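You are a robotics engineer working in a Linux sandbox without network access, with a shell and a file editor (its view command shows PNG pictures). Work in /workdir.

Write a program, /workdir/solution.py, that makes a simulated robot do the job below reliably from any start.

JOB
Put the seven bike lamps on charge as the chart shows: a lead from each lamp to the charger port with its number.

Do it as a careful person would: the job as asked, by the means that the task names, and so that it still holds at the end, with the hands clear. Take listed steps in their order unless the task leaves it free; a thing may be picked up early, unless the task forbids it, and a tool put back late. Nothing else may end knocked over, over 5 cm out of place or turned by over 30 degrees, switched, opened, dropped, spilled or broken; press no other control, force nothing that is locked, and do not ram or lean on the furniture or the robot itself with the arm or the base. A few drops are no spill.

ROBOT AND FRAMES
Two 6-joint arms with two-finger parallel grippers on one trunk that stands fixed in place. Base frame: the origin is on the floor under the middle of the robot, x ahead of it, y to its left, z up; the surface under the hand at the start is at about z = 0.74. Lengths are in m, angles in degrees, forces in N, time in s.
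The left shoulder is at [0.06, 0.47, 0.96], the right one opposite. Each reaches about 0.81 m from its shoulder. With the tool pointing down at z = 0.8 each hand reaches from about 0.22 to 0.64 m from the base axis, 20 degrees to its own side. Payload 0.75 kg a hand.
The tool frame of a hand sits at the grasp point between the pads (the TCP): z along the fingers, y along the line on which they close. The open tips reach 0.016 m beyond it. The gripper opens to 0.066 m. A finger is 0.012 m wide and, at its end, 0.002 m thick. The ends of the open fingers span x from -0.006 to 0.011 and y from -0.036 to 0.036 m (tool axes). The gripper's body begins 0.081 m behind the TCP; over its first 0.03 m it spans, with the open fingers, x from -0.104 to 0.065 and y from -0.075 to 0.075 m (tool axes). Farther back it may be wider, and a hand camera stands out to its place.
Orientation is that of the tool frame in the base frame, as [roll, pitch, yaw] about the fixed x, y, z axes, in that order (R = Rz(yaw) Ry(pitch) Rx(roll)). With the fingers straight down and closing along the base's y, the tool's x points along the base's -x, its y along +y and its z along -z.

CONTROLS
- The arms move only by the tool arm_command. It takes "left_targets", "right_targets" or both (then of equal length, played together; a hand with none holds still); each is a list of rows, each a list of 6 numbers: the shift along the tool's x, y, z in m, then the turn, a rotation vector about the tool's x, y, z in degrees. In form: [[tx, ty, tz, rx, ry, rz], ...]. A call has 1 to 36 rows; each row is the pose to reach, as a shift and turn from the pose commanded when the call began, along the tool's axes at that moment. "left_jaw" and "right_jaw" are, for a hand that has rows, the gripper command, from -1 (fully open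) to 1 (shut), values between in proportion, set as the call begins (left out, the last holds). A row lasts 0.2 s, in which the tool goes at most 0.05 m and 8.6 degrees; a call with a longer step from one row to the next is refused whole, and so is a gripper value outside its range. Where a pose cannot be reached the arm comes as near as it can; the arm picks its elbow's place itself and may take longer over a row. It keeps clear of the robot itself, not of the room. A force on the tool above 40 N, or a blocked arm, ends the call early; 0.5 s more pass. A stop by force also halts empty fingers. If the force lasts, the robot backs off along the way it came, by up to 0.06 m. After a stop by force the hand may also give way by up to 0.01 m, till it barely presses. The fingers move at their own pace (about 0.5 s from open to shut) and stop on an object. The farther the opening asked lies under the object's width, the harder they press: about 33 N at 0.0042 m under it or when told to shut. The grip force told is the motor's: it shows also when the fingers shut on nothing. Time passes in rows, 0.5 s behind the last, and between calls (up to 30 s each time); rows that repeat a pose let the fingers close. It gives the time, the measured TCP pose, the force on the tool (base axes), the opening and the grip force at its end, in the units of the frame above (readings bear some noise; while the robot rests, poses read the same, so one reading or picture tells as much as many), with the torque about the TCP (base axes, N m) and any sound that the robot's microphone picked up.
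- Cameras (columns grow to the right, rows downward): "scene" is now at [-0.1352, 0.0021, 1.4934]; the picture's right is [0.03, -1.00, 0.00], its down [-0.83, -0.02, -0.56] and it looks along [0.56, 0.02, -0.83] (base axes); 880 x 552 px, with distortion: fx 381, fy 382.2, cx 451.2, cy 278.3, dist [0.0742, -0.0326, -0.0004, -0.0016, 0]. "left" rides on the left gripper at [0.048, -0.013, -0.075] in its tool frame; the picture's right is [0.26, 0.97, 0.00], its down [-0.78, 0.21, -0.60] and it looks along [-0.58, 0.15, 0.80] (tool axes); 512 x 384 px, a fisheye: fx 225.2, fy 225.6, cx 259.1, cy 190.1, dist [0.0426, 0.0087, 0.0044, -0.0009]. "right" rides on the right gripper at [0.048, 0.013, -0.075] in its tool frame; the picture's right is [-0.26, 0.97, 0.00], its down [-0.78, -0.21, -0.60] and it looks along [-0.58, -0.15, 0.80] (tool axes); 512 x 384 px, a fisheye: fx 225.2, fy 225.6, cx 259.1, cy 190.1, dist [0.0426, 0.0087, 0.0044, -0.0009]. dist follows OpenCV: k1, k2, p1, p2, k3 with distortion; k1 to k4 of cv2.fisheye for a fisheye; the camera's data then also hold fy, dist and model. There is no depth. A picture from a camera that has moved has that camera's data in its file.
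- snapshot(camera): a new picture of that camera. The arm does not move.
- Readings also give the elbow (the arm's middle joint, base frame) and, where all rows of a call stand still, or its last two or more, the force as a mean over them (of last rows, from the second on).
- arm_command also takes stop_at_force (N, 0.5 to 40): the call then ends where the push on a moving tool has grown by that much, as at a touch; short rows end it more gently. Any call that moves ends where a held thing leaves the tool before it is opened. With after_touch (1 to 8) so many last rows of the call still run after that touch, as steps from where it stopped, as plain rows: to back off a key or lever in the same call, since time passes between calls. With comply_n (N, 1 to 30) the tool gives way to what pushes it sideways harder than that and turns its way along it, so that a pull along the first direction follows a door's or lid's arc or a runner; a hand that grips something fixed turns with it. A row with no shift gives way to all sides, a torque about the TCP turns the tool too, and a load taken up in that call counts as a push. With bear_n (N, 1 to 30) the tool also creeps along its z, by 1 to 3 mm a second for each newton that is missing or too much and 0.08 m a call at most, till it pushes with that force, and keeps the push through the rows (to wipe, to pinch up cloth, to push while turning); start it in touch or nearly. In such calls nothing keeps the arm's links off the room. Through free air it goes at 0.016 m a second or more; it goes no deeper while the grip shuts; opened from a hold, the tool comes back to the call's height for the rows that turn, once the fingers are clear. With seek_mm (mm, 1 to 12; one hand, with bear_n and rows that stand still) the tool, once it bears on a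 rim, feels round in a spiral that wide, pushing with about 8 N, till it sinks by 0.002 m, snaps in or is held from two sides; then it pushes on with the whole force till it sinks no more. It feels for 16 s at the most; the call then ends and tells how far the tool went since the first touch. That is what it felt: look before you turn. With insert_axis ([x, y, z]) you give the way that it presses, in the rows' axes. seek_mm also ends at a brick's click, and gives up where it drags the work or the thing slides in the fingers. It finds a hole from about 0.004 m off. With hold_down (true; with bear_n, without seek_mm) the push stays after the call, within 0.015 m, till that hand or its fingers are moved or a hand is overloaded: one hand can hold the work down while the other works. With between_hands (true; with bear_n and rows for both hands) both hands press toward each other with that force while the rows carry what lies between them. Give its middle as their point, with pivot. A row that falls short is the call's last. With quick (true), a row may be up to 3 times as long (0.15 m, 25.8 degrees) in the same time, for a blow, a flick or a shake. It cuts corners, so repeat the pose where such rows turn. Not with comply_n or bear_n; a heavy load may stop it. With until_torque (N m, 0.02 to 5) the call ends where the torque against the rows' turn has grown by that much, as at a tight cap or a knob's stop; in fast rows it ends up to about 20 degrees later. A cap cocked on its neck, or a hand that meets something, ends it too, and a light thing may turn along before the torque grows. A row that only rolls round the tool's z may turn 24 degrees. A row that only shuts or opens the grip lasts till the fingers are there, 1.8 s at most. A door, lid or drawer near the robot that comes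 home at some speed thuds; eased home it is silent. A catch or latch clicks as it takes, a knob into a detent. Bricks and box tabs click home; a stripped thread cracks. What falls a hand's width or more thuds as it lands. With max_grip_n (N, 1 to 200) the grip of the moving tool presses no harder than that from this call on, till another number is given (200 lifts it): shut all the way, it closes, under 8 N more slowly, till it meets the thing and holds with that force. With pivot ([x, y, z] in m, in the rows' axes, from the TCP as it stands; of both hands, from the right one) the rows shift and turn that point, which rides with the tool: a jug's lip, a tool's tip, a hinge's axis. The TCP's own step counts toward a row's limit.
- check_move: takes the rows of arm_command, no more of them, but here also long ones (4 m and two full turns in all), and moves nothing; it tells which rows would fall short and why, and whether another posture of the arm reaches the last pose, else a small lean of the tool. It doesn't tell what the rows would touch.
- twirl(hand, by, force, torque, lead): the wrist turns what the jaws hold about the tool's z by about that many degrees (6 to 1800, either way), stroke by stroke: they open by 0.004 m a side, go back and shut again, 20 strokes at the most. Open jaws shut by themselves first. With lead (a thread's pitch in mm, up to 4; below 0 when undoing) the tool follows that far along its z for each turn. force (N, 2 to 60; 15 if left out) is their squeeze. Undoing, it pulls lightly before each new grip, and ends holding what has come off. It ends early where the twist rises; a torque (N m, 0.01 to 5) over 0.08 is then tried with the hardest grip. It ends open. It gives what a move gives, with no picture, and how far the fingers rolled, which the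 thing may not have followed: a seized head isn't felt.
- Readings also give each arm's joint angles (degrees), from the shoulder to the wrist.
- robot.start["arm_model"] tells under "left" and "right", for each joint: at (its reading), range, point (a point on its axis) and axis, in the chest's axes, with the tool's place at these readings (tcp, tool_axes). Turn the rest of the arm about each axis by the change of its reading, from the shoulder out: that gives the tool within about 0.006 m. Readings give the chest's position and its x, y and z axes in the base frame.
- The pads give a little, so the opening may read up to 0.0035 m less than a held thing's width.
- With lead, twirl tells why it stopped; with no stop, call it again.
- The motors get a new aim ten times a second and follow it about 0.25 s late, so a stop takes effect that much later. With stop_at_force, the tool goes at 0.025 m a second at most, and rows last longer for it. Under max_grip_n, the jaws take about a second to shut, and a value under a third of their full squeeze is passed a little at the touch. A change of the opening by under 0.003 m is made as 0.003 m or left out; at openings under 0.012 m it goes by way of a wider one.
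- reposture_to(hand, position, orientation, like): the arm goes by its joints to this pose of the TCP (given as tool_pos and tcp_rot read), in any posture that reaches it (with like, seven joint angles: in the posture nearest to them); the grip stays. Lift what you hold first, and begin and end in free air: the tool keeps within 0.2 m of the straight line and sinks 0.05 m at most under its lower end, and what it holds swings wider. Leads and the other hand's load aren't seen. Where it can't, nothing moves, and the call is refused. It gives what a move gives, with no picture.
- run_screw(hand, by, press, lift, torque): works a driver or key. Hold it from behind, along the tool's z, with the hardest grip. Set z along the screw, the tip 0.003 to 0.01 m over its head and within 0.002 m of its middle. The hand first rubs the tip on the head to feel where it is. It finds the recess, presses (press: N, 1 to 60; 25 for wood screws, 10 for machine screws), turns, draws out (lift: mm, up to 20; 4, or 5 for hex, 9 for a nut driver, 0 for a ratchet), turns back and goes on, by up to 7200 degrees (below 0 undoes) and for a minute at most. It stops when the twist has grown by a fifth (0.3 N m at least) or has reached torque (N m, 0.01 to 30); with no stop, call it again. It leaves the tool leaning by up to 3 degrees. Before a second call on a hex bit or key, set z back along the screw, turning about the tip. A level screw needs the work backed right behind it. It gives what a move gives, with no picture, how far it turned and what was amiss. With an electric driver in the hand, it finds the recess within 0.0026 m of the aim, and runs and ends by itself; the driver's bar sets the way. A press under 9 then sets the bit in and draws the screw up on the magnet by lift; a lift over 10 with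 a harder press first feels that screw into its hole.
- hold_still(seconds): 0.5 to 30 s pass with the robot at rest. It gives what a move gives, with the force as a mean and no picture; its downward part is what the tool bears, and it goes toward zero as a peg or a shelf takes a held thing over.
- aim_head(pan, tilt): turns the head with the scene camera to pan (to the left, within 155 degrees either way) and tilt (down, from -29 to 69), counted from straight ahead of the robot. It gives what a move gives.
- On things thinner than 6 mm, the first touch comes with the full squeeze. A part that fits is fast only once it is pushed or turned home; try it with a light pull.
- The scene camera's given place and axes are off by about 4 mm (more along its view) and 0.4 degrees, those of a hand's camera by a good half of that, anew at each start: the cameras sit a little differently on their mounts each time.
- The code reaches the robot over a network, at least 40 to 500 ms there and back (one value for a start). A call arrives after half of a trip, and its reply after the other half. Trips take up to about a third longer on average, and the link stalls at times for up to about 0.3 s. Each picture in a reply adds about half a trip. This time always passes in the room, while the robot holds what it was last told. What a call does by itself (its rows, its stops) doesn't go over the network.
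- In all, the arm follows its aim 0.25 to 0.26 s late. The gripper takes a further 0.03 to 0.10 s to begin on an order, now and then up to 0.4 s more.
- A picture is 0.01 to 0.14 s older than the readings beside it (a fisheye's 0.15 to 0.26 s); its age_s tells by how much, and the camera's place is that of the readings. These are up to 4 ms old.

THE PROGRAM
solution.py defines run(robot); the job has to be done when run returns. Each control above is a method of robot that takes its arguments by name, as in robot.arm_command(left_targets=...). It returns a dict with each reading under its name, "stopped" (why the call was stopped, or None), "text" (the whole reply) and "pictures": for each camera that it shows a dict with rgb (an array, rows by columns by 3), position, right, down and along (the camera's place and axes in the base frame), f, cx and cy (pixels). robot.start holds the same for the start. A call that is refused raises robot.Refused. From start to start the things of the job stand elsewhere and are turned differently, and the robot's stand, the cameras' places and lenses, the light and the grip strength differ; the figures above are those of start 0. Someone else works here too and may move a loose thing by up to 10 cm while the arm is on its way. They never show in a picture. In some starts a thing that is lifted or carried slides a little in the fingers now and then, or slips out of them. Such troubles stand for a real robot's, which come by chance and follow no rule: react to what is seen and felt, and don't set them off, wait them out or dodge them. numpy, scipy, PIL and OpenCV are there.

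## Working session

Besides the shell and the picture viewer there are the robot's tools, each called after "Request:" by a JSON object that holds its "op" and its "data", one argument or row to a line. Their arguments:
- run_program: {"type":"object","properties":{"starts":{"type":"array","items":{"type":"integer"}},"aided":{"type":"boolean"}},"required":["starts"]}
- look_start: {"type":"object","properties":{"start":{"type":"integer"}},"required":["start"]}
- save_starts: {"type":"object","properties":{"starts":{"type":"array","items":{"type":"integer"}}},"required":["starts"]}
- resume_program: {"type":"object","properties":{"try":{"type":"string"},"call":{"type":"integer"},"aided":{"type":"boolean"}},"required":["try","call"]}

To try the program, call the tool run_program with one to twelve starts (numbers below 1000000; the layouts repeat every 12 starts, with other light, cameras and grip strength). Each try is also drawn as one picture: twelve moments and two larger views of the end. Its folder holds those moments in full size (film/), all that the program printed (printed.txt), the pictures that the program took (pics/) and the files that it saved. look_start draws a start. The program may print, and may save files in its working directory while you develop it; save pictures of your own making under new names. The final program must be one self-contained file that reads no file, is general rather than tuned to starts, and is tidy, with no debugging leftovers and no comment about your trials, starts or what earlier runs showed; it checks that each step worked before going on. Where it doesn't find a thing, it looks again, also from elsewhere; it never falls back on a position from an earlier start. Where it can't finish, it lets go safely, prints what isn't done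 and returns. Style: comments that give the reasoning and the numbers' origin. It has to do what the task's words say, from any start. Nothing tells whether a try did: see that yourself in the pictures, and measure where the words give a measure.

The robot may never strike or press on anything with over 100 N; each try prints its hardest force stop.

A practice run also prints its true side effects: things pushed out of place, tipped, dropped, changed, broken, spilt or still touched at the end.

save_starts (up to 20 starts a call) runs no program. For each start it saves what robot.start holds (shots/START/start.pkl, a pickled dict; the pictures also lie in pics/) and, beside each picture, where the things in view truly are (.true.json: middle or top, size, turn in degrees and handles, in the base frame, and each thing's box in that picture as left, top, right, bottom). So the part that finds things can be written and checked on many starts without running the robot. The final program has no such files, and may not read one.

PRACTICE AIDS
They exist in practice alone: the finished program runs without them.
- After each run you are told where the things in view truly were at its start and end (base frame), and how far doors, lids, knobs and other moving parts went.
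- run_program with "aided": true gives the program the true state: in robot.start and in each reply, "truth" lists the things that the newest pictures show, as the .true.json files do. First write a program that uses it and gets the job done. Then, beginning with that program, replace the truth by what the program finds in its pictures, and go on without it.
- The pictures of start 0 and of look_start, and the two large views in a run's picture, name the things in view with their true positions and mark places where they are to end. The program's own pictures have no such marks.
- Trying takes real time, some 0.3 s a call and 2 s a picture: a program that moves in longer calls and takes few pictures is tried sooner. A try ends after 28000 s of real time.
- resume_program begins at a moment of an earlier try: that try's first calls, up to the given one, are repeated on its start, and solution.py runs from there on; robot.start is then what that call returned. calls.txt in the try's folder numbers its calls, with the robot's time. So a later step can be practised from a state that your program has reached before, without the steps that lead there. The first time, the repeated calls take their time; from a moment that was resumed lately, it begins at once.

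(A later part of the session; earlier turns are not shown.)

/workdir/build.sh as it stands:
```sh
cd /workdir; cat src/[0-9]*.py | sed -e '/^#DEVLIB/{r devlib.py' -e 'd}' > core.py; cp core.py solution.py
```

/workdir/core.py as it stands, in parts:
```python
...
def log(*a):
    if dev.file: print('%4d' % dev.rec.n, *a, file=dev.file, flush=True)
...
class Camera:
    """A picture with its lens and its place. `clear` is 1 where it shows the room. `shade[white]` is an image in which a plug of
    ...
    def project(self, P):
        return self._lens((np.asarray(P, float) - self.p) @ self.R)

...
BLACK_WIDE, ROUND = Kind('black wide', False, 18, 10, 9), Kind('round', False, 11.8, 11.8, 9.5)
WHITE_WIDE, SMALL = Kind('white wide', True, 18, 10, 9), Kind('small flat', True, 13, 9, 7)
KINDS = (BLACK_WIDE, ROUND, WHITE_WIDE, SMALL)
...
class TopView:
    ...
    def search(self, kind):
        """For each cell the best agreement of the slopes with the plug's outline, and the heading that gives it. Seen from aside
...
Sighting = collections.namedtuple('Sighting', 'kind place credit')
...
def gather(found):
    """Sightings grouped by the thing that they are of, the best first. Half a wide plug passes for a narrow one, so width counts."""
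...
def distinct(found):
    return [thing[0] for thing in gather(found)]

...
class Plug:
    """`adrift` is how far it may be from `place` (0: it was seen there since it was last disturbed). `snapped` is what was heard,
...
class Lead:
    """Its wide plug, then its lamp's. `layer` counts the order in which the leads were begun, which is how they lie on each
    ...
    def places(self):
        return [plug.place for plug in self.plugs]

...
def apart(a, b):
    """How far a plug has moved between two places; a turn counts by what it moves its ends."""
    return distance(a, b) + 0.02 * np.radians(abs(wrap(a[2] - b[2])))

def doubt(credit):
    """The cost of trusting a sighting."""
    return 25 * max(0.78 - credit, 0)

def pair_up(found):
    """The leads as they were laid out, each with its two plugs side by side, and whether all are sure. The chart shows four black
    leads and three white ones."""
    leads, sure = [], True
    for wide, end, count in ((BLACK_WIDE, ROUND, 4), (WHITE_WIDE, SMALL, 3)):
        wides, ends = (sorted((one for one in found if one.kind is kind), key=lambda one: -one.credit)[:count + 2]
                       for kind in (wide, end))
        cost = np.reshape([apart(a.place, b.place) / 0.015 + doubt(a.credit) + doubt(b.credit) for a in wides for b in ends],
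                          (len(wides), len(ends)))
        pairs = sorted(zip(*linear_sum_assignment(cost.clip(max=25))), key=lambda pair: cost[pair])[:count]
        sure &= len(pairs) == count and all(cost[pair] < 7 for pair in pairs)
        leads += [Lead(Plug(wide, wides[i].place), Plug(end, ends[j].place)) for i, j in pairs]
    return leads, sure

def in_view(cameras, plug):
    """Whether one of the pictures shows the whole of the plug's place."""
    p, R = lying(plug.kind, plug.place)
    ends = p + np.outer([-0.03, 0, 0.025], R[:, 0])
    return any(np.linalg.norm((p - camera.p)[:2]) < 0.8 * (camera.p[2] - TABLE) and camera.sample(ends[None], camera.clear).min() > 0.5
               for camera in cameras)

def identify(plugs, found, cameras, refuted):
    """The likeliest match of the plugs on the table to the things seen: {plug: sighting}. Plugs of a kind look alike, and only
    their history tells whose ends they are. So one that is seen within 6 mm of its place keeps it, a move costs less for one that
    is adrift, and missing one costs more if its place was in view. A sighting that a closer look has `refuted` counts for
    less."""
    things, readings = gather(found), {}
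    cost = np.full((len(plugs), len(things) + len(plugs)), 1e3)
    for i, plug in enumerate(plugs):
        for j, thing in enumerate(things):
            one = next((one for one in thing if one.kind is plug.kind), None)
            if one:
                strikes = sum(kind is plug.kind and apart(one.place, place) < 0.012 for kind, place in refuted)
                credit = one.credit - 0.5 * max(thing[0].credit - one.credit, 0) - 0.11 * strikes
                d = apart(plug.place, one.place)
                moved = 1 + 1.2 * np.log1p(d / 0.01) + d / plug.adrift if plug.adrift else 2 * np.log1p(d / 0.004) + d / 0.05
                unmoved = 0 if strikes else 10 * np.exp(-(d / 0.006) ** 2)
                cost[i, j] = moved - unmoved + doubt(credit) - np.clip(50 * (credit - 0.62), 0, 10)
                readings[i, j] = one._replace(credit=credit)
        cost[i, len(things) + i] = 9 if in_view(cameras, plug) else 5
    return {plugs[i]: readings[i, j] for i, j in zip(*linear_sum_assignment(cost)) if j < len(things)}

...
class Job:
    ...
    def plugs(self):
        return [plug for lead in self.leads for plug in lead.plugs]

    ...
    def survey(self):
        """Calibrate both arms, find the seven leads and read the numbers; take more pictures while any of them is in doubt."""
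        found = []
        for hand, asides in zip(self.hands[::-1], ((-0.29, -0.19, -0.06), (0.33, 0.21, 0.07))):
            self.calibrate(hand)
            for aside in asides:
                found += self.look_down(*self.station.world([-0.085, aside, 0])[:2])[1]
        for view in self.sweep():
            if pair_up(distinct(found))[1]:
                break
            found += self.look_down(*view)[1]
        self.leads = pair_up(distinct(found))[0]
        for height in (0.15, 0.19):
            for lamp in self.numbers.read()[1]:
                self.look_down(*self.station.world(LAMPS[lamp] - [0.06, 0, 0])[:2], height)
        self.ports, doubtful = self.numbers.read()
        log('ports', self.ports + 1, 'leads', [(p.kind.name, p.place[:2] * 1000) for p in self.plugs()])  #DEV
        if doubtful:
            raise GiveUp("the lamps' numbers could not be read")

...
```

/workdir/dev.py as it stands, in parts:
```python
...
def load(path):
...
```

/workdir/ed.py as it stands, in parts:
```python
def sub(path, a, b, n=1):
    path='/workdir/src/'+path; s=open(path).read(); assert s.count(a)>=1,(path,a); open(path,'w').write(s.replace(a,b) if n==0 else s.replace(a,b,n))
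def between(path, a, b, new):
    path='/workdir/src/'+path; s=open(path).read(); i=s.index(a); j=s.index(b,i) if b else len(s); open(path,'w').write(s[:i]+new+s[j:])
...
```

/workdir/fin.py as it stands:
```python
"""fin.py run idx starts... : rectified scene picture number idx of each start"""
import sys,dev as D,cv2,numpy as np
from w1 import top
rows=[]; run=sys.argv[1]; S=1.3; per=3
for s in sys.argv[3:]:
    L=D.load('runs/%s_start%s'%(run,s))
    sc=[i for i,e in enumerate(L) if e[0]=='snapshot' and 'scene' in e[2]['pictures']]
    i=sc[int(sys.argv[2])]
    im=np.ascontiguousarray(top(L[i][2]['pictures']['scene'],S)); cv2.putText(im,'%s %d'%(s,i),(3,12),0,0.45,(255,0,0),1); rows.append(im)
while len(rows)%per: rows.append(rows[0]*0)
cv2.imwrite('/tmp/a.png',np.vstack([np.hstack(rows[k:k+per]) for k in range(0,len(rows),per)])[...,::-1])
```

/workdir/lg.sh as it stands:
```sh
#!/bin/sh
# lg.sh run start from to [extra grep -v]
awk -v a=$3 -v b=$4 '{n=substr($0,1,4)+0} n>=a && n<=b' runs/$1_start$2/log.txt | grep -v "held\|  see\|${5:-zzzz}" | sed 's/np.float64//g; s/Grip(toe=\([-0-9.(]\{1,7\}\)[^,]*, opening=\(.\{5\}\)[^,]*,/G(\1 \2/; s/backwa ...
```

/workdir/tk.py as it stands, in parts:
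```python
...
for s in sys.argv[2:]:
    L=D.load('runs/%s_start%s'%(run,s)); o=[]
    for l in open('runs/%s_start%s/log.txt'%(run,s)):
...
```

View /tmp/a.png

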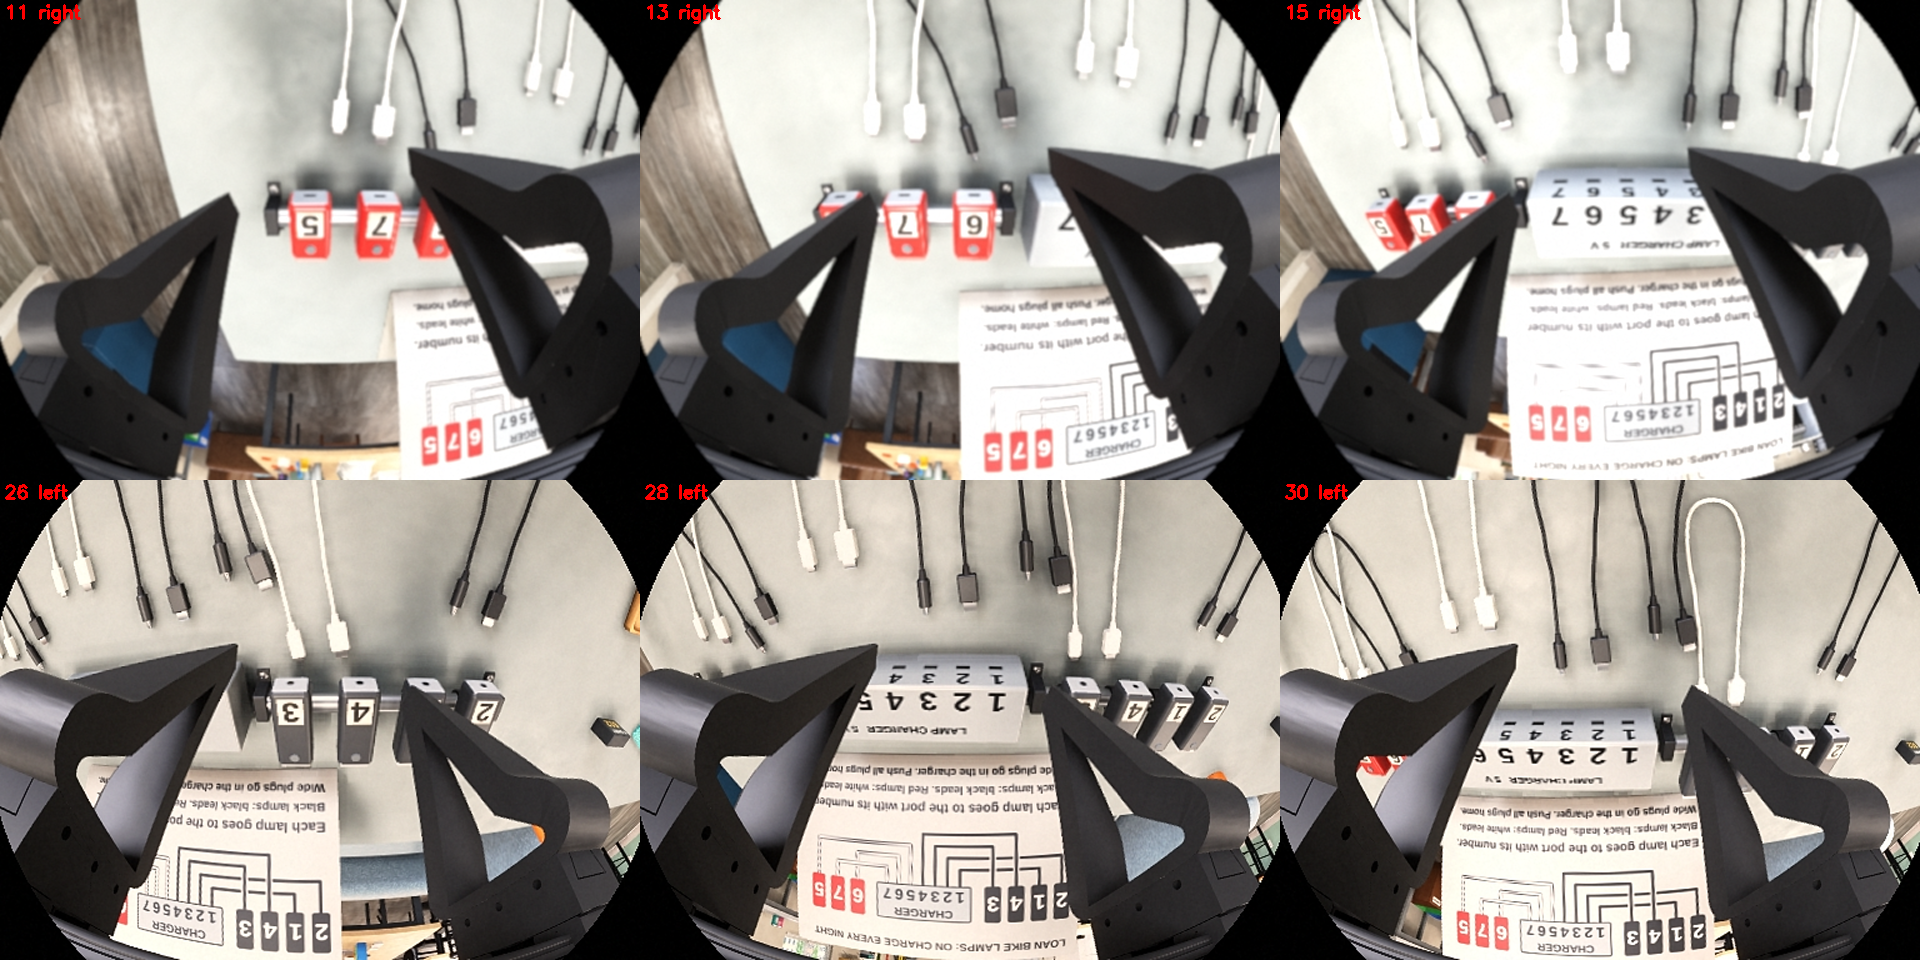

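```bash
cd /workdir; python - <<'EOF'
from ed import *
between(T,"def pair_up(found):","def in_view(",'''def readings(things, kind):
    """(index, best sighting, cost of trusting it) for each thing that was ever taken for this kind; all its views count."""
    for index, thing in enumerate(things):
        ones = [one for one in thing if one.kind is kind]
        if ones:
            yield index, ones[0], doubt(ones[0].credit) + 10 * (0.85 - np.mean([one.credit for one in ones]))

def pair_up(found):
    """The leads as they were laid out, each with its two plugs side by side, and whether all are sure. The chart shows four black
    leads and three white ones. Glare makes a narrow plug look wide, so each thing is tried as either end of a lead."""
    things, leads, sure = gather(found), [], True
    for wide, end, count in ((BLACK_WIDE, ROUND, 4), (WHITE_WIDE, SMALL, 3)):
        pairs = [(apart(a.place, b.place) / 0.015 + cost_a + cost_b, {i, j}, a.place, b.place)
                 for i, a, cost_a in readings(things, wide) for j, b, cost_b in readings(things, end)]
        pairs = sorted((pair for pair in pairs if pair[0] < 20), key=lambda pair: pair[0])[:30]
        choices = (choice for n in range(count + 1) for choice in itertools.combinations(pairs, n)
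                   if len(set().union(*(pair[1] for pair in choice))) == 2 * n)
        best = min(choices, key=lambda choice: sum(pair[0] - 20 for pair in choice))
        sure &= len(best) == count and all(pair[0] < 7 for pair in best)
        leads += [Lead(Plug(wide, a), Plug(end, b)) for _, _, a, b in best]
    return leads, sure

''')
sub(T,"things, readings = gather(found), {}","things, seen = gather(found), {}")
sub(T,"readings[i, j] = one","seen[i, j] = one")
sub(T,"{plugs[i]: readings[i, j]","{plugs[i]: seen[i, j]")
sub(T,"for j, b, cost_b in readings(things, end)]","for j, b, cost_b in readings(things, end) if i != j]")
sub(J,"pair_up(distinct(found))","pair_up(found)",0)
EOF
sh build.sh; cat > ev_pair.py <<'EOF'
import glob,re,time,numpy as np, core as a, core026 as b
K={'be':0,'rd':1,'we':2,'st':3}
for d in sorted(glob.glob('runs/02[236]_*')+glob.glob('runs/019_*')):
    views=[]
    for l in open(d+'/log.txt'):
        if ' ports ' in l: break
        if ' view ' in l: views.append([(K[k],np.array([int(x)/1e3,int(y)/1e3,int(h)]),float(c)) for k,x,y,h,c in re.findall(r'(\w\w)\((-?\d+),(-?\d+),(-?\d+)\)([\d.]+)',l)])
    if not views: continue
    out=[]
    for m in (b,a):
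        t=time.time()
        for n in range(6,len(views)+1):
            f=[m.Sighting(m.KINDS[k],p,c) for v in views[:n] for k,p,c in v]
            L,s=m.pair_up(m.distinct(f) if m is b else f)
            if s: break
        out.append((sorted(tuple(np.round(np.r_[l.places()[0][:2],l.places()[1][:2]]*1e3).astype(int)) for l in L),s,n,all(l.places()[0][1]>l.places()[1][1] for l in L),time.time()-t))
    same=len(out[0][0])==len(out[1][0]) and np.abs(np.array(out[0][0])-out[1][0]).max()<4
    print(d[5:],'same' if same else 'DIFF',[(len(o[0]),bool(o[1]),o[2],o[3]) for o in out],'%.2f'%out[1][4])
EOF
python ev_pair.py
```

```text
019_start78 same [(7, True, 10, True), (7, True, 10, True)] 0.02
019_start79 same [(7, True, 6, True), (7, True, 6, True)] 0.00
019_start80 same [(7, True, 6, True), (7, True, 6, True)] 0.00
019_start81 same [(7, True, 6, True), (7, True, 6, True)] 0.00
019_start82 same [(7, True, 10, True), (7, True, 10, True)] 0.03
019_start83 same [(7, True, 6, True), (7, True, 6, True)] 0.00
019_start84 same [(7, True, 6, True), (7, True, 6, True)] 0.01
019_start85 same [(7, True, 6, True), (7, True, 6, True)] 0.01
019_start86 same [(7, True, 6, True), (7, True, 6, True)] 0.00
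019_start88 same [(7, True, 6, True), (7, True, 6, True)] 0.01
019_start89 same [(7, True, 6, True), (7, True, 6, True)] 0.00
022_start102 same [(7, True, 10, True), (7, True, 10, True)] 0.02
022_start103 same [(7, True, 6, True), (7, True, 6, True)] 0.01
022_start104 same [(7, True, 6, True), (7, True, 6, True)] 0.00
022_start105 same [(7, True, 6, True), (7, True, 6, True)] 0.00
022_start106 same [(7, True, 10, True), (7, True, 10, True)] 0.03
022_start107 same [(7, True, 6, True), (7, True, 6, True)] 0.01
022_start108 same [(7, True, 6, True), (7, True, 6, True)] 0.01
022_start109 same [(7, True, 11, True), (7, True, 6, True)] 0.01
022_start110 same [(7, True, 6, True), (7, True, 6, True)] 0.00
022_start111 same [(7, True, 6, True), (7, True, 6, True)] 0.01
022_start112 same [(7, True, 6, True), (7, True, 6, True)] 0.01
022_start113 same [(7, True, 6, True), (7, True, 6, True)] 0.01
023_start114 same [(7, True, 10, True), (7, True, 10, True)] 0.04
023_start115 same [(7, True, 6, True), (7, True, 6, True)] 0.00
023_start116 same [(7, True, 6, True), (7, True, 6, True)] 0.01
023_start117 same [(7, True, 6, True), (7, True, 6, True)] 0.00
023_start118 same [(7, True, 11, True), (7, True, 10, True)] 0.03
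023_start119 same [(7, True, 6, True), (7, True, 6, True)] 0.01
023_start120 same [(7, True, 6, True), (7, True, 6, True)] 0.00
023_start121 same [(7, True, 10, True), (7, True, 10, True)] 0.03
023_start122 same [(7, True, 10, True), (7, True, 10, True)] 0.02
023_start123 same [(7, True, 6, True), (7, True, 6, True)] 0.01
023_start124 same [(7, True, 6, True), (7, True, 6, True)] 0.00
023_start125 same [(7, True, 6, True), (7, True, 6, True)] 0.01
026_start126 same [(7, True, 10, True), (7, True, 10, True)] 0.02
026_start127 same [(7, True, 6, True), (7, True, 6, True)] 0.01
026_start128 same [(7, True, 6, True), (7, True, 6, True)] 0.00
026_start129 DIFF [(6, False, 24, True), (7, True, 6, True)] 0.01
026_start130 same [(7, True, 18, True), (7, True, 10, True)] 0.03
026_start131 DIFF [(6, False, 14, True), (7, True, 6, True)] 0.01
026_start132 same [(7, True, 6, True), (7, True, 6, True)] 0.00
026_start133 same [(7, True, 10, True), (7, True, 6, True)] 0.01
026_start134 same [(7, True, 6, True), (7, True, 6, True)] 0.00
026_start135 same [(7, True, 6, True), (7, True, 6, True)] 0.01
026_start136 same [(7, True, 6, True), (7, True, 6, True)] 0.00
026_start137 same [(7, True, 6, True), (7, True, 6, True)] 0.01
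```

```bash
cd /workdir; python summ.py 026 | sed 's/vvv*/V/g'; python fin.py 026 -1 126 127 128 130 131 132 133 134 135 136 137
```

```text
start126 V  ; room v shWw v g17.0 lay V  ; 119 R8: v g10.5 K!  ; 164 Bw0: v g16.7 odd! v  ; 210 R10: v g10.5 K!  ; 248 Bw2: v g16.7 odd! v  ; 294 Bw1: v g16.7 odd!  ; 336 R7: v g10.2 K! v shBw v g16.7 lay V  ; 437 Bw3: v g17.0 oddd!  ; 481 R9: v g10.5 K! V  ; 528 Ww5: V g17.0 oddd!  ; 576 S11: V g11.9 oddd! v  ; 626 Ww6: v g17.0 oddd!  ; 671 S12: v g11.9 od! v shWw v g17.0 lay v  ; 777 Ww4: v g16.7 od!  ; 816 S13: v g11.9 od! CHECK DOUBTFUL black wide 0 END 14 sim 887 real 3898
start127 V  ; room v shWw v g16.8 lay v  ; room v shBw g16.8 lay V  ; 123 R8: v g10.5 K!  ; 155 Bw0: v g16.8 oddd! v  ; 195 R10: v g10.5 K!  ; 227 Bw2: v g16.8 od! v  ; 263 Bw1: v g16.8 odd!  ; 298 R7: v g10.5 K! v shBw v g16.8 lay V  ; 388 Bw3: v g16.8 odd!  ; 420 R9: v g10.1 K! v  ; 460 S11: v g11.9 odd!  ; 498 Ww5: v g16.8 odd! v  ; 535 Ww6: v g16.8 od!  ; 567 S12: v g11.8 od! v shWw v g16.8 lay v  ; 658 S13: v g11.8 od!  ; 691 Ww4: v g16.8 odddddd rg d! CHECK END 14 sim 765 real 3758
start128 V  ; room v shWw v g16.8 lay v  ; room v shBw g16.8 lay V  ; 139 R8: V g10.5 K!  ; 181 Bw0: v g16.8 od! v  ; 222 R10: v g10.5 K!  ; 261 Bw2: v g16.8 odd! v shBw g16.8 lay V  ; 359 Bw3: v g16.8 od!  ; 395 R9: v g10.5 K! v  ; 432 R7: v g10.5 k ddddd!  ; 495 Bw1: v g16.8 odd! v  ; 539 S11: v g11.7 oddd!  ; 585 Ww5: v g16.8 od! v  ; 624 Ww6: v g16.8 od!  ; 660 S12: v g11.7 od! v shWw v g16.8 lay v  ; 763 S13: v g11.7 od!  ; 802 Ww4: v g16.8 od! CHECK DOUBTFUL black wide 0 END 14 sim 872 real 3907
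start129 V  ; room v shWw v g16.8 lay V  ; 154 R8: v g10.6 K!  ; 192 Bw0: v g16.8 od! v  ; 229 R10: v g10.6 K!  ; 268 Bw2: v g16.8 odd! v shBw v g17.0 lay V  ; 362 Bw3: v g16.8 od!  ; 394 R9: v g10.6 K! v  ; 439 Bw1: v g16.8 odd!  ; 476 R7: v g10.1 K! v  ; 513 Ww6: v g16.8 od!  ; 544 S12: v g11.8 odd! v shWw v g16.8 lay v  ; 640 S11: v g11.8 odd!  ; 675 Ww5: v g16.8 odd! CHECK DOUBTFUL black wide 0 END 12 sim 733 real 3420
start130 V  ; room v shWw v g16.9 lay v  ; 133 R8: v g10.6 K!  ; 168 Bw0: v g16.9 od! v  ; 206 Bw1: v g16.9 od!  ; 243 R7: v g10.3 K! v  ; 287 R10: v g10.6 K!  ; 322 Bw2: v g16.9 od! v shBw v g16.9 lay v  ; 411 Bw3: v g16.9 od!  ; 444 R9: v g10.6 K! v  ; 482 S11: v g11.9 od!  ; 521 Ww5: v g16.9 odd! v  ; 560 Ww6: v g16.9 od!  ; 593 S12: v g11.9 od! v shWw v g16.9 lay v  ; 690 S13: v g11.9 od!  ; 726 Ww4: v g16.9 o k dd! CHECK DOUBTFUL black wide 0 END 14 sim 823 real 3824
start131 V  ; room v shWw v g16.7 lay V  ; 138 Bw2: v g16.7 od!  ; 178 R10: v g10.4 K! v  ; 220 Bw3: v g16.7 od!  ; 259 R9: v g10.4 K! v  ; 313 Bw0: v g16.9 oddd!  ; 359 R8: v g10.3 K! v shBw v g16.9 lay V  ; 473 Bw1: v g16.9 od!  ; 513 R7: v g10.4 K! v  ; 567 S11: v shWw g16.7 lay | v g11.9 od!  ; 652 Ww5: v g16.7 od! v  ; 697 Ww6: v g16.9 odd!  ; 741 S12: v g11.9 od! v shWw v g16.7 lay V  ; 853 S13: v g11.9 od!  ; 895 Ww4: v g16.7 odd! CHECK DOUBTFUL black wide 0 END 14 sim 975 real 4274
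start132 V  ; room v shWw v g16.8 lay V  ; 82 R10: v g10.6 K!  ; 116 Bw2: v g16.8 od! v  ; 147 Bw0: v g16.8 od!  ; 181 R8: v g10.2 K! v  ; 213 Bw3: v g16.8 odd!  ; 246 R9: v shR g10.6 lay | v g10.1 K! v shBw v g16.8 lay V  ; 372 Bw1: v g16.8 od!  ; 402 R7: v g10.4 K! v  ; 434 S11: v g11.8 odd!  ; 471 Ww5: v g16.8 odd! v  ; 506 Ww6: v g17.0 odddd!  ; 545 S12: v g11.8 od! v shWw v g17.0 lay v  ; 632 S13: v g11.8 od!  ; 663 Ww4: v g16.8 odd! CHECK DOUBTFUL black wide 0 END 14 sim 723 real 3725
start133 V  ; room v shWw v g16.9 lay V  ; 101 R8: v g10.6 K!  ; 130 Bw0: v g16.9 od! v  ; 164 Bw1: v g16.9 o k d!  ; 218 R7: v g10.5 K! v  ; 259 Bw2: v g16.9 odd!  ; 292 R10: V g10.4 k dddddd rg dd! v shBw g16.9 lay V  ; 429 Bw3: v g16.9 od!  ; 459 R9: v shR g10.5 lay | v g10.6 K! v  ; 518 S11: v g11.9 odd!  ; 554 Ww5: v g16.9 odd! v  ; 587 Ww6: v g16.8 od!  ; 617 S12: v g11.9 od! v shWw v g16.9 lay v  ; 706 S13: v g11.9 od!  ; 737 Ww4: v g16.9 odddddd rg d! CHECK DOUBTFUL black wide 0 END 14 sim 816 real 3883
start134 V  ; room v shWw v g16.7 lay V  ; 84 Bw0: v g16.7 odd!  ; 115 R8: v g10.5 K! v  ; 157 R10: v g10.5 K!  ; 193 Bw2: v g17.0 odd! v shBw v g17.0 lay V  ; 290 Bw3: v g16.7 od!  ; 320 R9: v shR g10.2 lay | v g10.5 K! v shR g10.5 lay  ; 399 Bw1: v g17.0 odd!  ; 435 R7: v g10.5 K!  ; room v shWw g16.7 lay v  ; 507 S11: v g11.9 od!  ; 536 Ww5: v g16.7 odddddd rg d! v  ; 591 Ww6: v g16.7 od!  ; 621 S12: v g11.9 o k d! v shWw v g17.0 lay v  ; 737 S13: v g11.9 od!  ; 769 Ww4: v g16.7 o k dddddd ! rg CHECK DOUBTFUL black wide 0 END 14 sim 860 real 4302
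start135 V  ; room v shWw v g11.9 lay  ; room v shBw g16.8 lay V  ; 148 R8: V g10.6 K!  ; 193 Bw0: V g16.8 oddd! v  ; 253 R10: v g10.6 K!  ; 291 Bw2: v g16.8 odd! v shBw g16.8 lay v  ; 390 Bw3: v g16.8 odd!  ; 431 R9: v g10.6 K! v  ; 475 Bw1: v g16.8 od!  ; 515 R7: v g10.6 K! v  ; 568 S11: v g11.9 od!  ; 612 Ww5: v g16.8 odd! v  ; 658 Ww6: v g16.8 oddd!  ; 703 S12: v g11.9 od! v shWw v g16.8 lay v  ; 810 S13: v g11.9 od!  ; 850 Ww4: v g16.8 odd! CHECK DOUBTFUL black wide 0 END 14 sim 928 real 4108
start136 V  ; room v shWw v g16.8 lay V  ; room V shBw g17.0 lay V  ; 132 Bw0: v g16.8 od!  ; 167 R8: V g10.5 K! v  ; 213 R10: v g10.5 K!  ; 243 Bw2: v g16.8 odd! v shBw g16.8 lay V  ; 329 Bw3: v g17.0 odd!  ; 361 R9: v shR g10.5 lay | v g10.5 K! v  ; 422 R7: v g10.5 K!  ; 457 Bw1: v g17.0 odd! v  ; 499 Ww5: v g17.0 od!  ; 528 S11: v g11.8 od! v  ; 559 Ww6: v g16.8 od!  ; 589 S12: v g11.8 od! v shWw v g17.0 lay v  ; 678 S13: v g11.8 odddd!  ; 717 Ww4: v g16.8 odd! CHECK DOUBTFUL black wide 0 END 14 sim 777 real 3772
start137 V  ; room v shWw v g16.8 lay  ; room v shWw g11.8 lay V  ; room v shBw g16.9 lay V shBw g16.9 lay V  ; 260 Bw2: v g16.8 odd!  ; 297 R10: v g10.4 K!  ; room v shWw g11.9 lay v  ; 375 Bw0: v g16.8 odd!  ; 412 R8: v g10.4 K! v shBw v g16.9 lay v  ; 499 Bw3: v g16.8 odd!  ; 536 R9: v shR g10.5 lay | v g10.5 K! v shBw v g8.5 lay TIP V shBw V shBw v g16.8 lay V  ; 773 Bw1: v g16.9 odd!  ; 816 R7: v g10.4 K! v  ; 865 S11: v g0.0 | v g11.9 od!  ; 912 Ww5: v g16.9 od! v  ; 951 Ww6: v g16.9 odd!  ; 986 S12: v g11.8 od! v shWw v g16.9 lay v  ; 1082 S13: v g11.8 o K!  ; 1126 Ww4: v g16.8 odd! CHECK DOUBTFUL black wide 0 END 14 sim 1190 real 5299
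```

View /tmp/a.png

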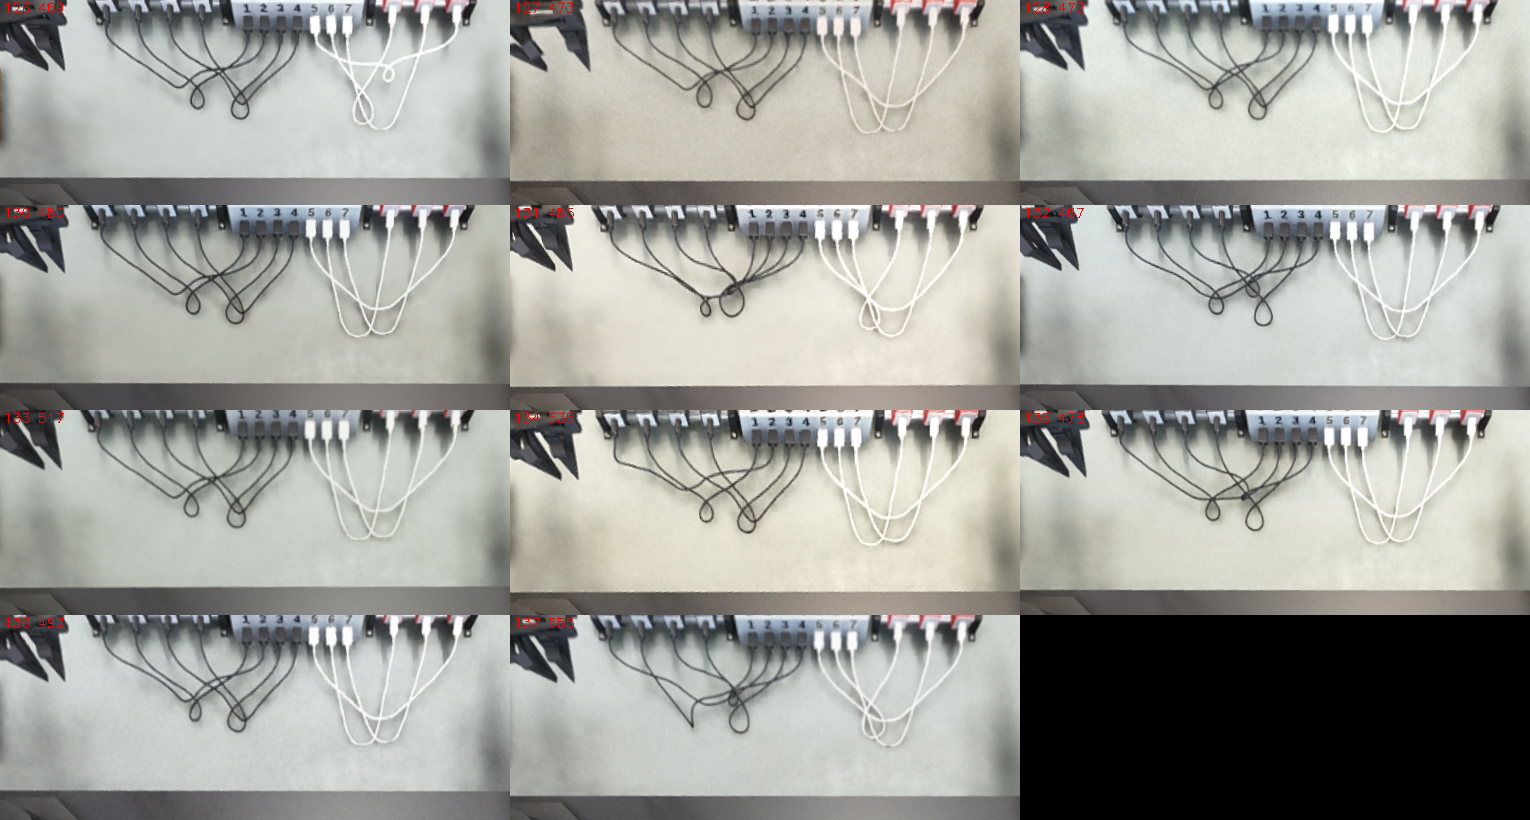

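```bash
cd /workdir; python - <<'EOF'
import dev as D,cv2,numpy as np
ims=[]
for s in (126,131,137,136):
    L=D.load('runs/026_start%d'%s)
    sc=[i for i,e in enumerate(L) if e[0]=='snapshot' and 'scene' in e[2]['pictures']]
    rgb=L[sc[-1]][2]['pictures']['scene']['rgb'][215:325,440:600].astype(float)
    lo,hi=np.percentile(rgb,15),rgb.max(); rgb=np.clip((rgb-lo)/(hi-lo),0,1)*255
    im=np.ascontiguousarray(cv2.resize(rgb.astype(np.uint8),None,fx=5,fy=5,interpolation=cv2.INTER_CUBIC)); cv2.putText(im,str(s),(4,18),0,0.6,(255,0,0),2); ims.append(im)
cv2.imwrite('/tmp/a.png',np.vstack([np.hstack(ims[:2]),np.hstack(ims[2:])])[...,::-1])
EOF
W=150 ./lg.sh 026 136 425 500 | grep -v "view\|clear"; grep -h "sitting small flat 13" runs/026_start1*/log.txt
```

```text
 425 hover right small flat G((0.0066 0.027 lean=16, False) match 0.96 [-1.3 -0.1 -0.9] at [416.1 -36.1 -14.3] [0. 0.] [19, 20]
 428 take off [ 0.6  2.4 -0.6] dz 0.4 gap 11.8
 437   PROBE no [-1.3 -0.  -0.2] 3.5s
 438   DRIVE 11 no [-4.4  0.1  1.5] [-12.1, -0.1, -1.5] up 0.3
 439   DRIVE 14 no [-5.2  0.1  2.9] [-15.5, 0.4, -2.7] up 1.8
 440   DRIVE 17 no [-6.   0.2  2.7] [-15.7, 1.9, -7.4] up 4.0
 441    HEARD snap
 441   DRIVE 20 snap [-7.7  0.3  2.7] [-18.1, 1.5, -8.2] up 4.0
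 445   sitting small flat 13 match 0.97 [ 0.7 -0.3  0.  -0.9  0.4]
 447 plan [('w', 0.02, 5)]
 447 == connect white wide socket 4 attempt 0 t 717.5 real 3500
 449    moved white wide [405.6  20.2 -19.8] [417.5   7.2  76.9] 0.90
 449 lean 1.7301739563169025 24
 451 hover right white wide G((0.008 0.032 lean=24, False) match 0.87 [-0.9  2.3 -8.7] at [416.6   9.6  68.2] [0. 0.] [4, 19]
 454 take off [-2.  -0.6  0.2] dz 0.6 gap 16.8
 462    again [1.1 1.2 2.1]
 464   PROBE no [-4.4 -0.3 -0.5] 3.4s
 465   DRIVE 11 no [-9.4  0.5 -0.4] [-9.4, -2.2, -4.4] up 0.6
 466    HEARD snap
 466   DRIVE 14 snap [-11.1   0.8   0.5] [-21.1, -9.1, 0.2] up 0.8
 470   sitting white wide 4 match 0.97 [ 1.   0.   0.  -1.   0.2]
 472 plan []
 472 CHECK
 474   sitting small flat 13 match 0.95 [ 0.8  0.6 -0.  -1.2 -3.6]
 474   sitting small flat 12 match 0.94 [ 0.9 -0.   0.  -1.  -0.6]
 476   sitting small flat 11 match 0.91 [ 0.6 -0.2  0.  -1.  -0.5]
 478   sitting white wide 6 match 0.96 [ 0.7 -0.2  0.  -0.9  0.8]
 478   sitting white wide 5 match 0.98 [ 1.1 -0.5  0.  -1.   2.8]
 478   sitting white wide 4 match 0.98 [ 0.9  0.2  0.  -0.9 -0.8]
 480   sitting black wide 3 match 0.71 [ 0.1  0.6  0.1 -1.  -1.2]
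 480   sitting black wide 2 match 0.72 [ 0.2  0.4  0.  -1.  -0.1]
 480   sitting black wide 1 match 0.65 [ 0.1  0.2  0.  -1.   0.5]
 483   sitting black wide 0 match 0.49 [ 0.8 -0.4  0.1 -0.8 -2.4]
 485   sitting round 10 match 0.88 [ 0.7  1.  -0.  -1.  -0.2]
 485   sitting round 9 match 0.86 [ 0.7  1.1  0.  -0.9 -0.8]
 487   sitting round 8 match 0.87 [ 0.7  1.1 -0.  -1.  -0.3]
 487   sitting round 7 match 0.87 [ 0.8  0.8  0.  -1.   0.6]
 487 DOUBTFUL black wide 0
 489   sitting black wide 0 match 0.80 [ 0.5  0.3  0.  -1.1 -1.2]
 491 END 14 sim 777 real 3772
 447   sitting small flat 13 match 0.96 [ 0.2 -0.1  0.  -0.9  0.5]
 451   sitting small flat 13 match 0.91 [ 0.5 -0.2  0.  -1.   0.6]
 418   sitting small flat 13 match 0.97 [ 1.3 -0.1  0.  -1.1  0.5]
 458   sitting small flat 13 match 0.94 [ 0.5  2.3 -0.  -1.6 -0.6]
 426   sitting small flat 13 match 0.96 [-0.1 -0.3  0.  -0.9  0.2]
 454   sitting small flat 13 match 0.93 [-0.   0.7 -0.  -1.  -1.1]
 421   sitting small flat 13 match 0.97 [ 0.6  0.1  0.  -1.   0.3]
 462   sitting small flat 13 match 0.94 [ 0.5  0.1  0.  -1.  -0.6]
 439   sitting small flat 13 match 0.97 [ 0.4 -0.1  0.  -0.9  0.4]
 467   sitting small flat 13 match 0.94 [ 0.4  0.1 -0.  -1.1 -1.3]
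 420   sitting small flat 13 match 0.96 [ 0.1 -0.3  0.  -0.9  1.1]
 449   sitting small flat 13 match 0.94 [ 0.4  0.6 -0.  -1.1 -1.5]
 458   sitting small flat 13 match 0.96 [ 0.1 -0.5  0.  -0.8  0.4]
 499   sitting small flat 13 match 0.95 [ 0.5 -0.1  0.  -1.  -0.4]
 468   sitting small flat 13 match 0.98 [ 0.8 -0.2  0.  -0.9  0.7]
 517   sitting small flat 13 match 0.94 [ 0.   2.3 -0.  -1.4 -0.2]
 431   sitting small flat 13 match 0.97 [ 0.5 -0.2  0.  -0.8  0.7]
 460   sitting small flat 13 match 0.92 [ 0.3  0.1  0.  -1.  -0.5]
 445   sitting small flat 13 match 0.97 [ 0.7 -0.3  0.  -0.9  0.4]
 474   sitting small flat 13 match 0.95 [ 0.8  0.6 -0.  -1.2 -3.6]
 609   sitting small flat 13 match 0.97 [ 0.9 -0.1  0.  -0.9 -0.1]
 637   sitting small flat 13 match 0.95 [ 1.7  0.2 -0.  -1.  -0.4]
```

View /tmp/a.png

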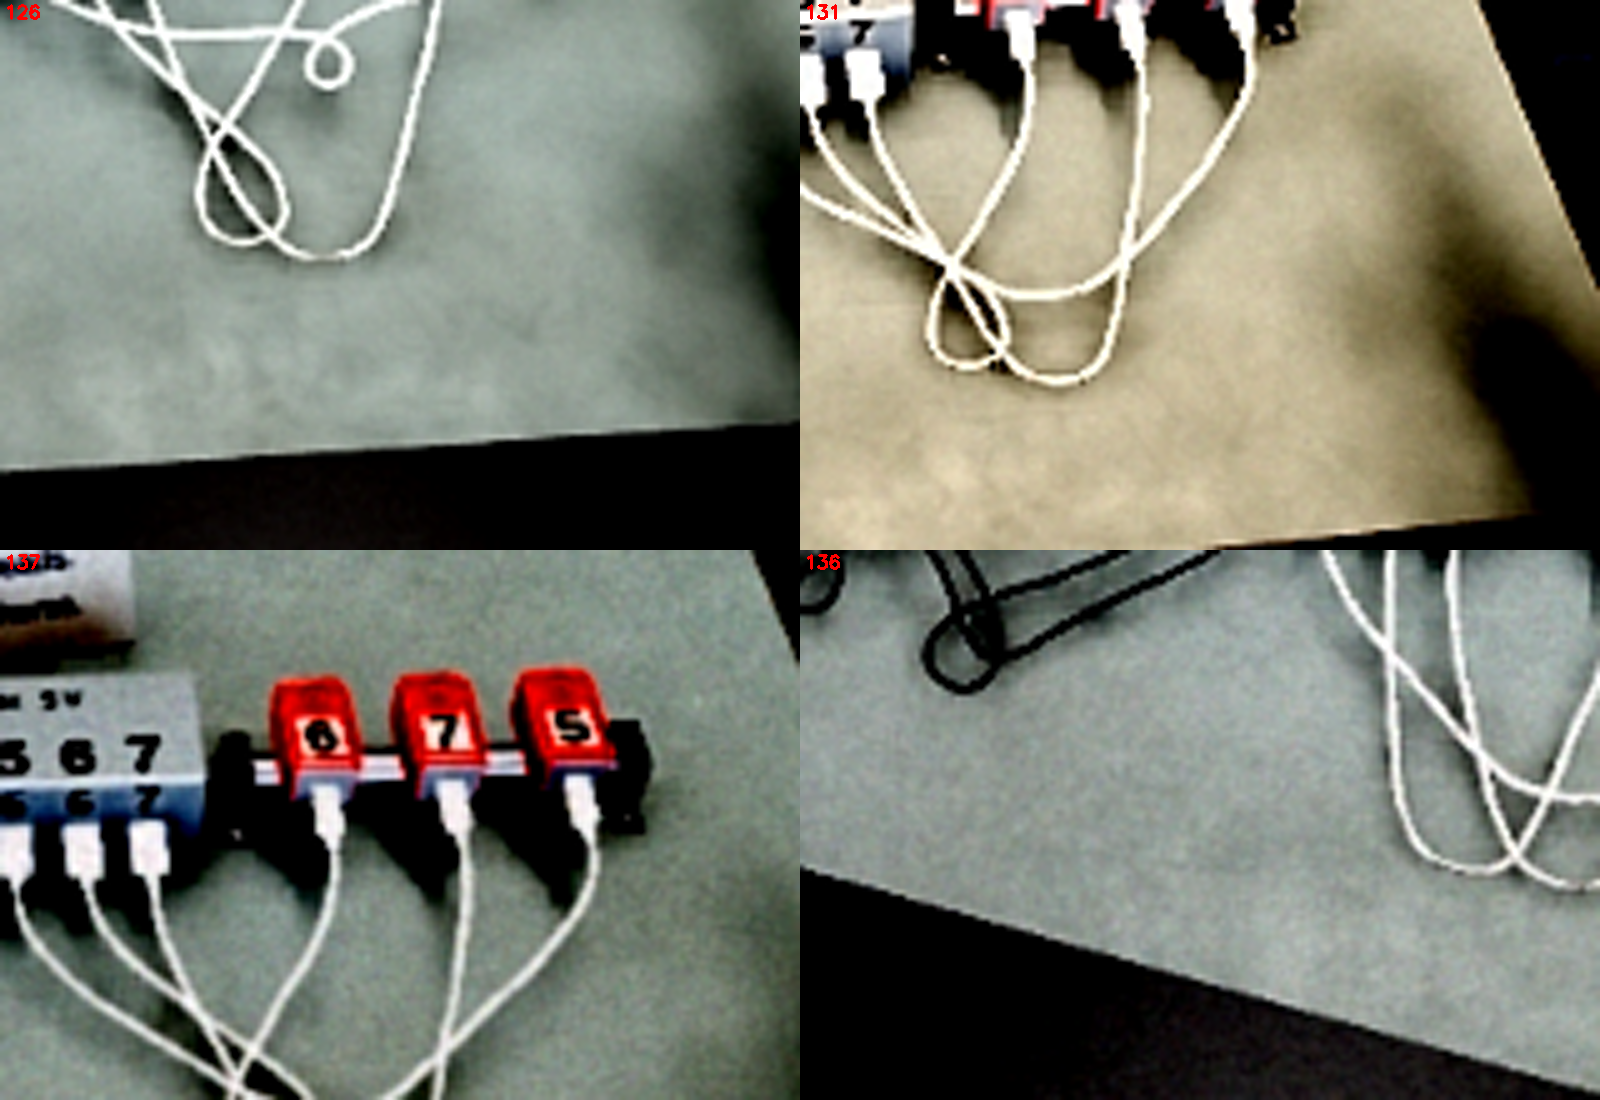

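```bash
cd /workdir; cat > whites.py <<'EOF'
"""whites.py run starts...: rectified last scene picture, right half enlarged"""
import sys,dev as D,cv2,numpy as np, core as c
ims=[]
for s in sys.argv[2:]:
    L=D.load('runs/%s_start%s'%(sys.argv[1],s))
    p=[e[2]['pictures']['scene'] for e in L if e[0]=='snapshot' and 'scene' in e[2]['pictures']][-1]
    cam=c.Camera(p); X,Y=np.meshgrid(np.arange(.58,.27,-.0007),np.arange(.04,-.34,-.0007),indexing='ij')
    uv=cam.project(np.stack([X,Y,X*0+.76],-1)).astype(np.float32); rgb=cv2.remap(p['rgb'],uv,None,cv2.INTER_CUBIC).astype(float)
    lo=np.percentile(rgb,15)*.8; im=np.ascontiguousarray((np.clip((rgb-lo)/(rgb.max()-lo),0,1)*255).astype(np.uint8)); cv2.putText(im,s,(4,18),0,0.6,(255,0,0),2); ims.append(im)
while len(ims)%3: ims.append(ims[0]*0)
cv2.imwrite('/tmp/a.png',np.vstack([np.hstack(ims[k:k+3]) for k in range(0,len(ims),3)])[...,::-1])
EOF
python whites.py 026 126 137 136; python - <<'EOF'
import glob,re,numpy as np,collections
A=collections.defaultdict(list)
for f in sorted(glob.glob('runs/02[36]_*/log.txt')):
    on=False
    for l in open(f):
        if l[5:].startswith('CHECK'): on=True
        if 'DOUBT' in l or '== conn' in l: on=False
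        m=re.search(r'sitting (.*) (\d+) match ([\d.]+) \[(.*)\]',l)
        if on and m:
            x=np.array(m[4].split(),float); o=x[0]+15*np.radians(max(abs(x[4])-2,0)); A[m[1]].append(o)
            if o>1.3 or abs(x[4])>3: print(f[5:17],l.strip(),'%.1f'%o)
for k,v in A.items(): print(k,len(v),np.percentile(v,[5,25,50,75,95,100]).round(1))
EOF
```

```text
023_start117 443   sitting small flat 12 match 0.94 [ 1.7 -0.3 -0.  -0.9  0.1] 1.7
023_start117 449   sitting black wide 3 match 0.70 [ 1.2  0.8  0.1 -1.2 -2.8] 1.4
023_start117 449   sitting black wide 1 match 0.57 [ 3.2  0.6  0.  -0.4 -2.9] 3.4
023_start117 452   sitting black wide 0 match 0.44 [ 0.7 -0.3  0.1 -0.6 -5.6] 1.6
023_start118 428   sitting small flat 13 match 0.95 [ 0.6  1.7 -0.  -1.3 -4.1] 1.1
023_start119 452   sitting round 9 match 0.83 [ 1.4  0.8  0.  -0.9  0. ] 1.4
023_start120 473   sitting round 10 match 0.87 [ 1.5  0.5 -0.  -1.1 -0.4] 1.5
023_start120 473   sitting round 9 match 0.84 [ 2.8  0.4  0.  -1.   0.4] 2.8
023_start120 475   sitting round 8 match 0.86 [ 1.4  0.4 -0.  -1.  -0.2] 1.4
023_start122 516   sitting small flat 13 match 0.95 [ 0.9  1.6 -0.  -1.2 -3.5] 1.3
023_start122 516   sitting small flat 12 match 0.94 [ 1.6  2.3  0.  -0.3  0.2] 1.6
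023_start122 520   sitting white wide 6 match 0.96 [ 1.4 -0.4  0.  -0.9  1.5] 1.4
023_start123 508   sitting small flat 13 match 0.93 [ 3.2  0.   0.  -0.9  0.3] 3.2
023_start123 508   sitting small flat 12 match 0.92 [ 3.7 -0.2  0.  -1.  -0.1] 3.7
023_start124 510   sitting black wide 0 match 0.35 [ 3.8  1.2  0.1 -1.2 -7.7] 5.3
023_start125 600   sitting black wide 3 match 0.64 [ 0.9  1.1  0.1 -1.  -4.1] 1.4
026_start127 469   sitting round 10 match 0.88 [ 1.4  1.  -0.  -1.1 -0.5] 1.4
026_start129 422   sitting white wide 6 match 0.91 [ 1.2 -0.8  0.  -0.7  3.2] 1.5
026_start130 468   sitting black wide 3 match 0.66 [ 1.4  0.5  0.  -1.  -1.2] 1.4
026_start130 471   sitting black wide 0 match 0.43 [ 1.3 -0.7  0.1 -0.3 -3.8] 1.8
026_start134 521   sitting white wide 4 match 0.98 [ 1.4  0.2  0.  -1.  -0.9] 1.4
026_start134 523   sitting black wide 3 match 0.68 [ 0.7  0.9  0.1 -1.1 -3.3] 1.0
026_start135 464   sitting white wide 6 match 0.95 [ 1.4 -0.2  0.  -1.   1.2] 1.4
026_start136 474   sitting small flat 13 match 0.95 [ 0.8  0.6 -0.  -1.2 -3.6] 1.2
026_start136 478   sitting white wide 5 match 0.98 [ 1.1 -0.5  0.  -1.   2.8] 1.3
026_start137 637   sitting small flat 13 match 0.95 [ 1.7  0.2 -0.  -1.  -0.4] 1.7
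026_start137 637   sitting small flat 12 match 0.94 [ 1.5 -0.  -0.  -0.9 -0.4] 1.5
small flat 65 [-0.1  0.3  0.5  0.9  1.7  3.7]
white wide 65 [0.  0.5 0.7 0.8 1.4 1.5]
black wide 88 [-0.2  0.3  0.5  0.8  1.4  5.3]
round 88 [-0.2  0.   0.3  0.8  1.4  2.8]
```

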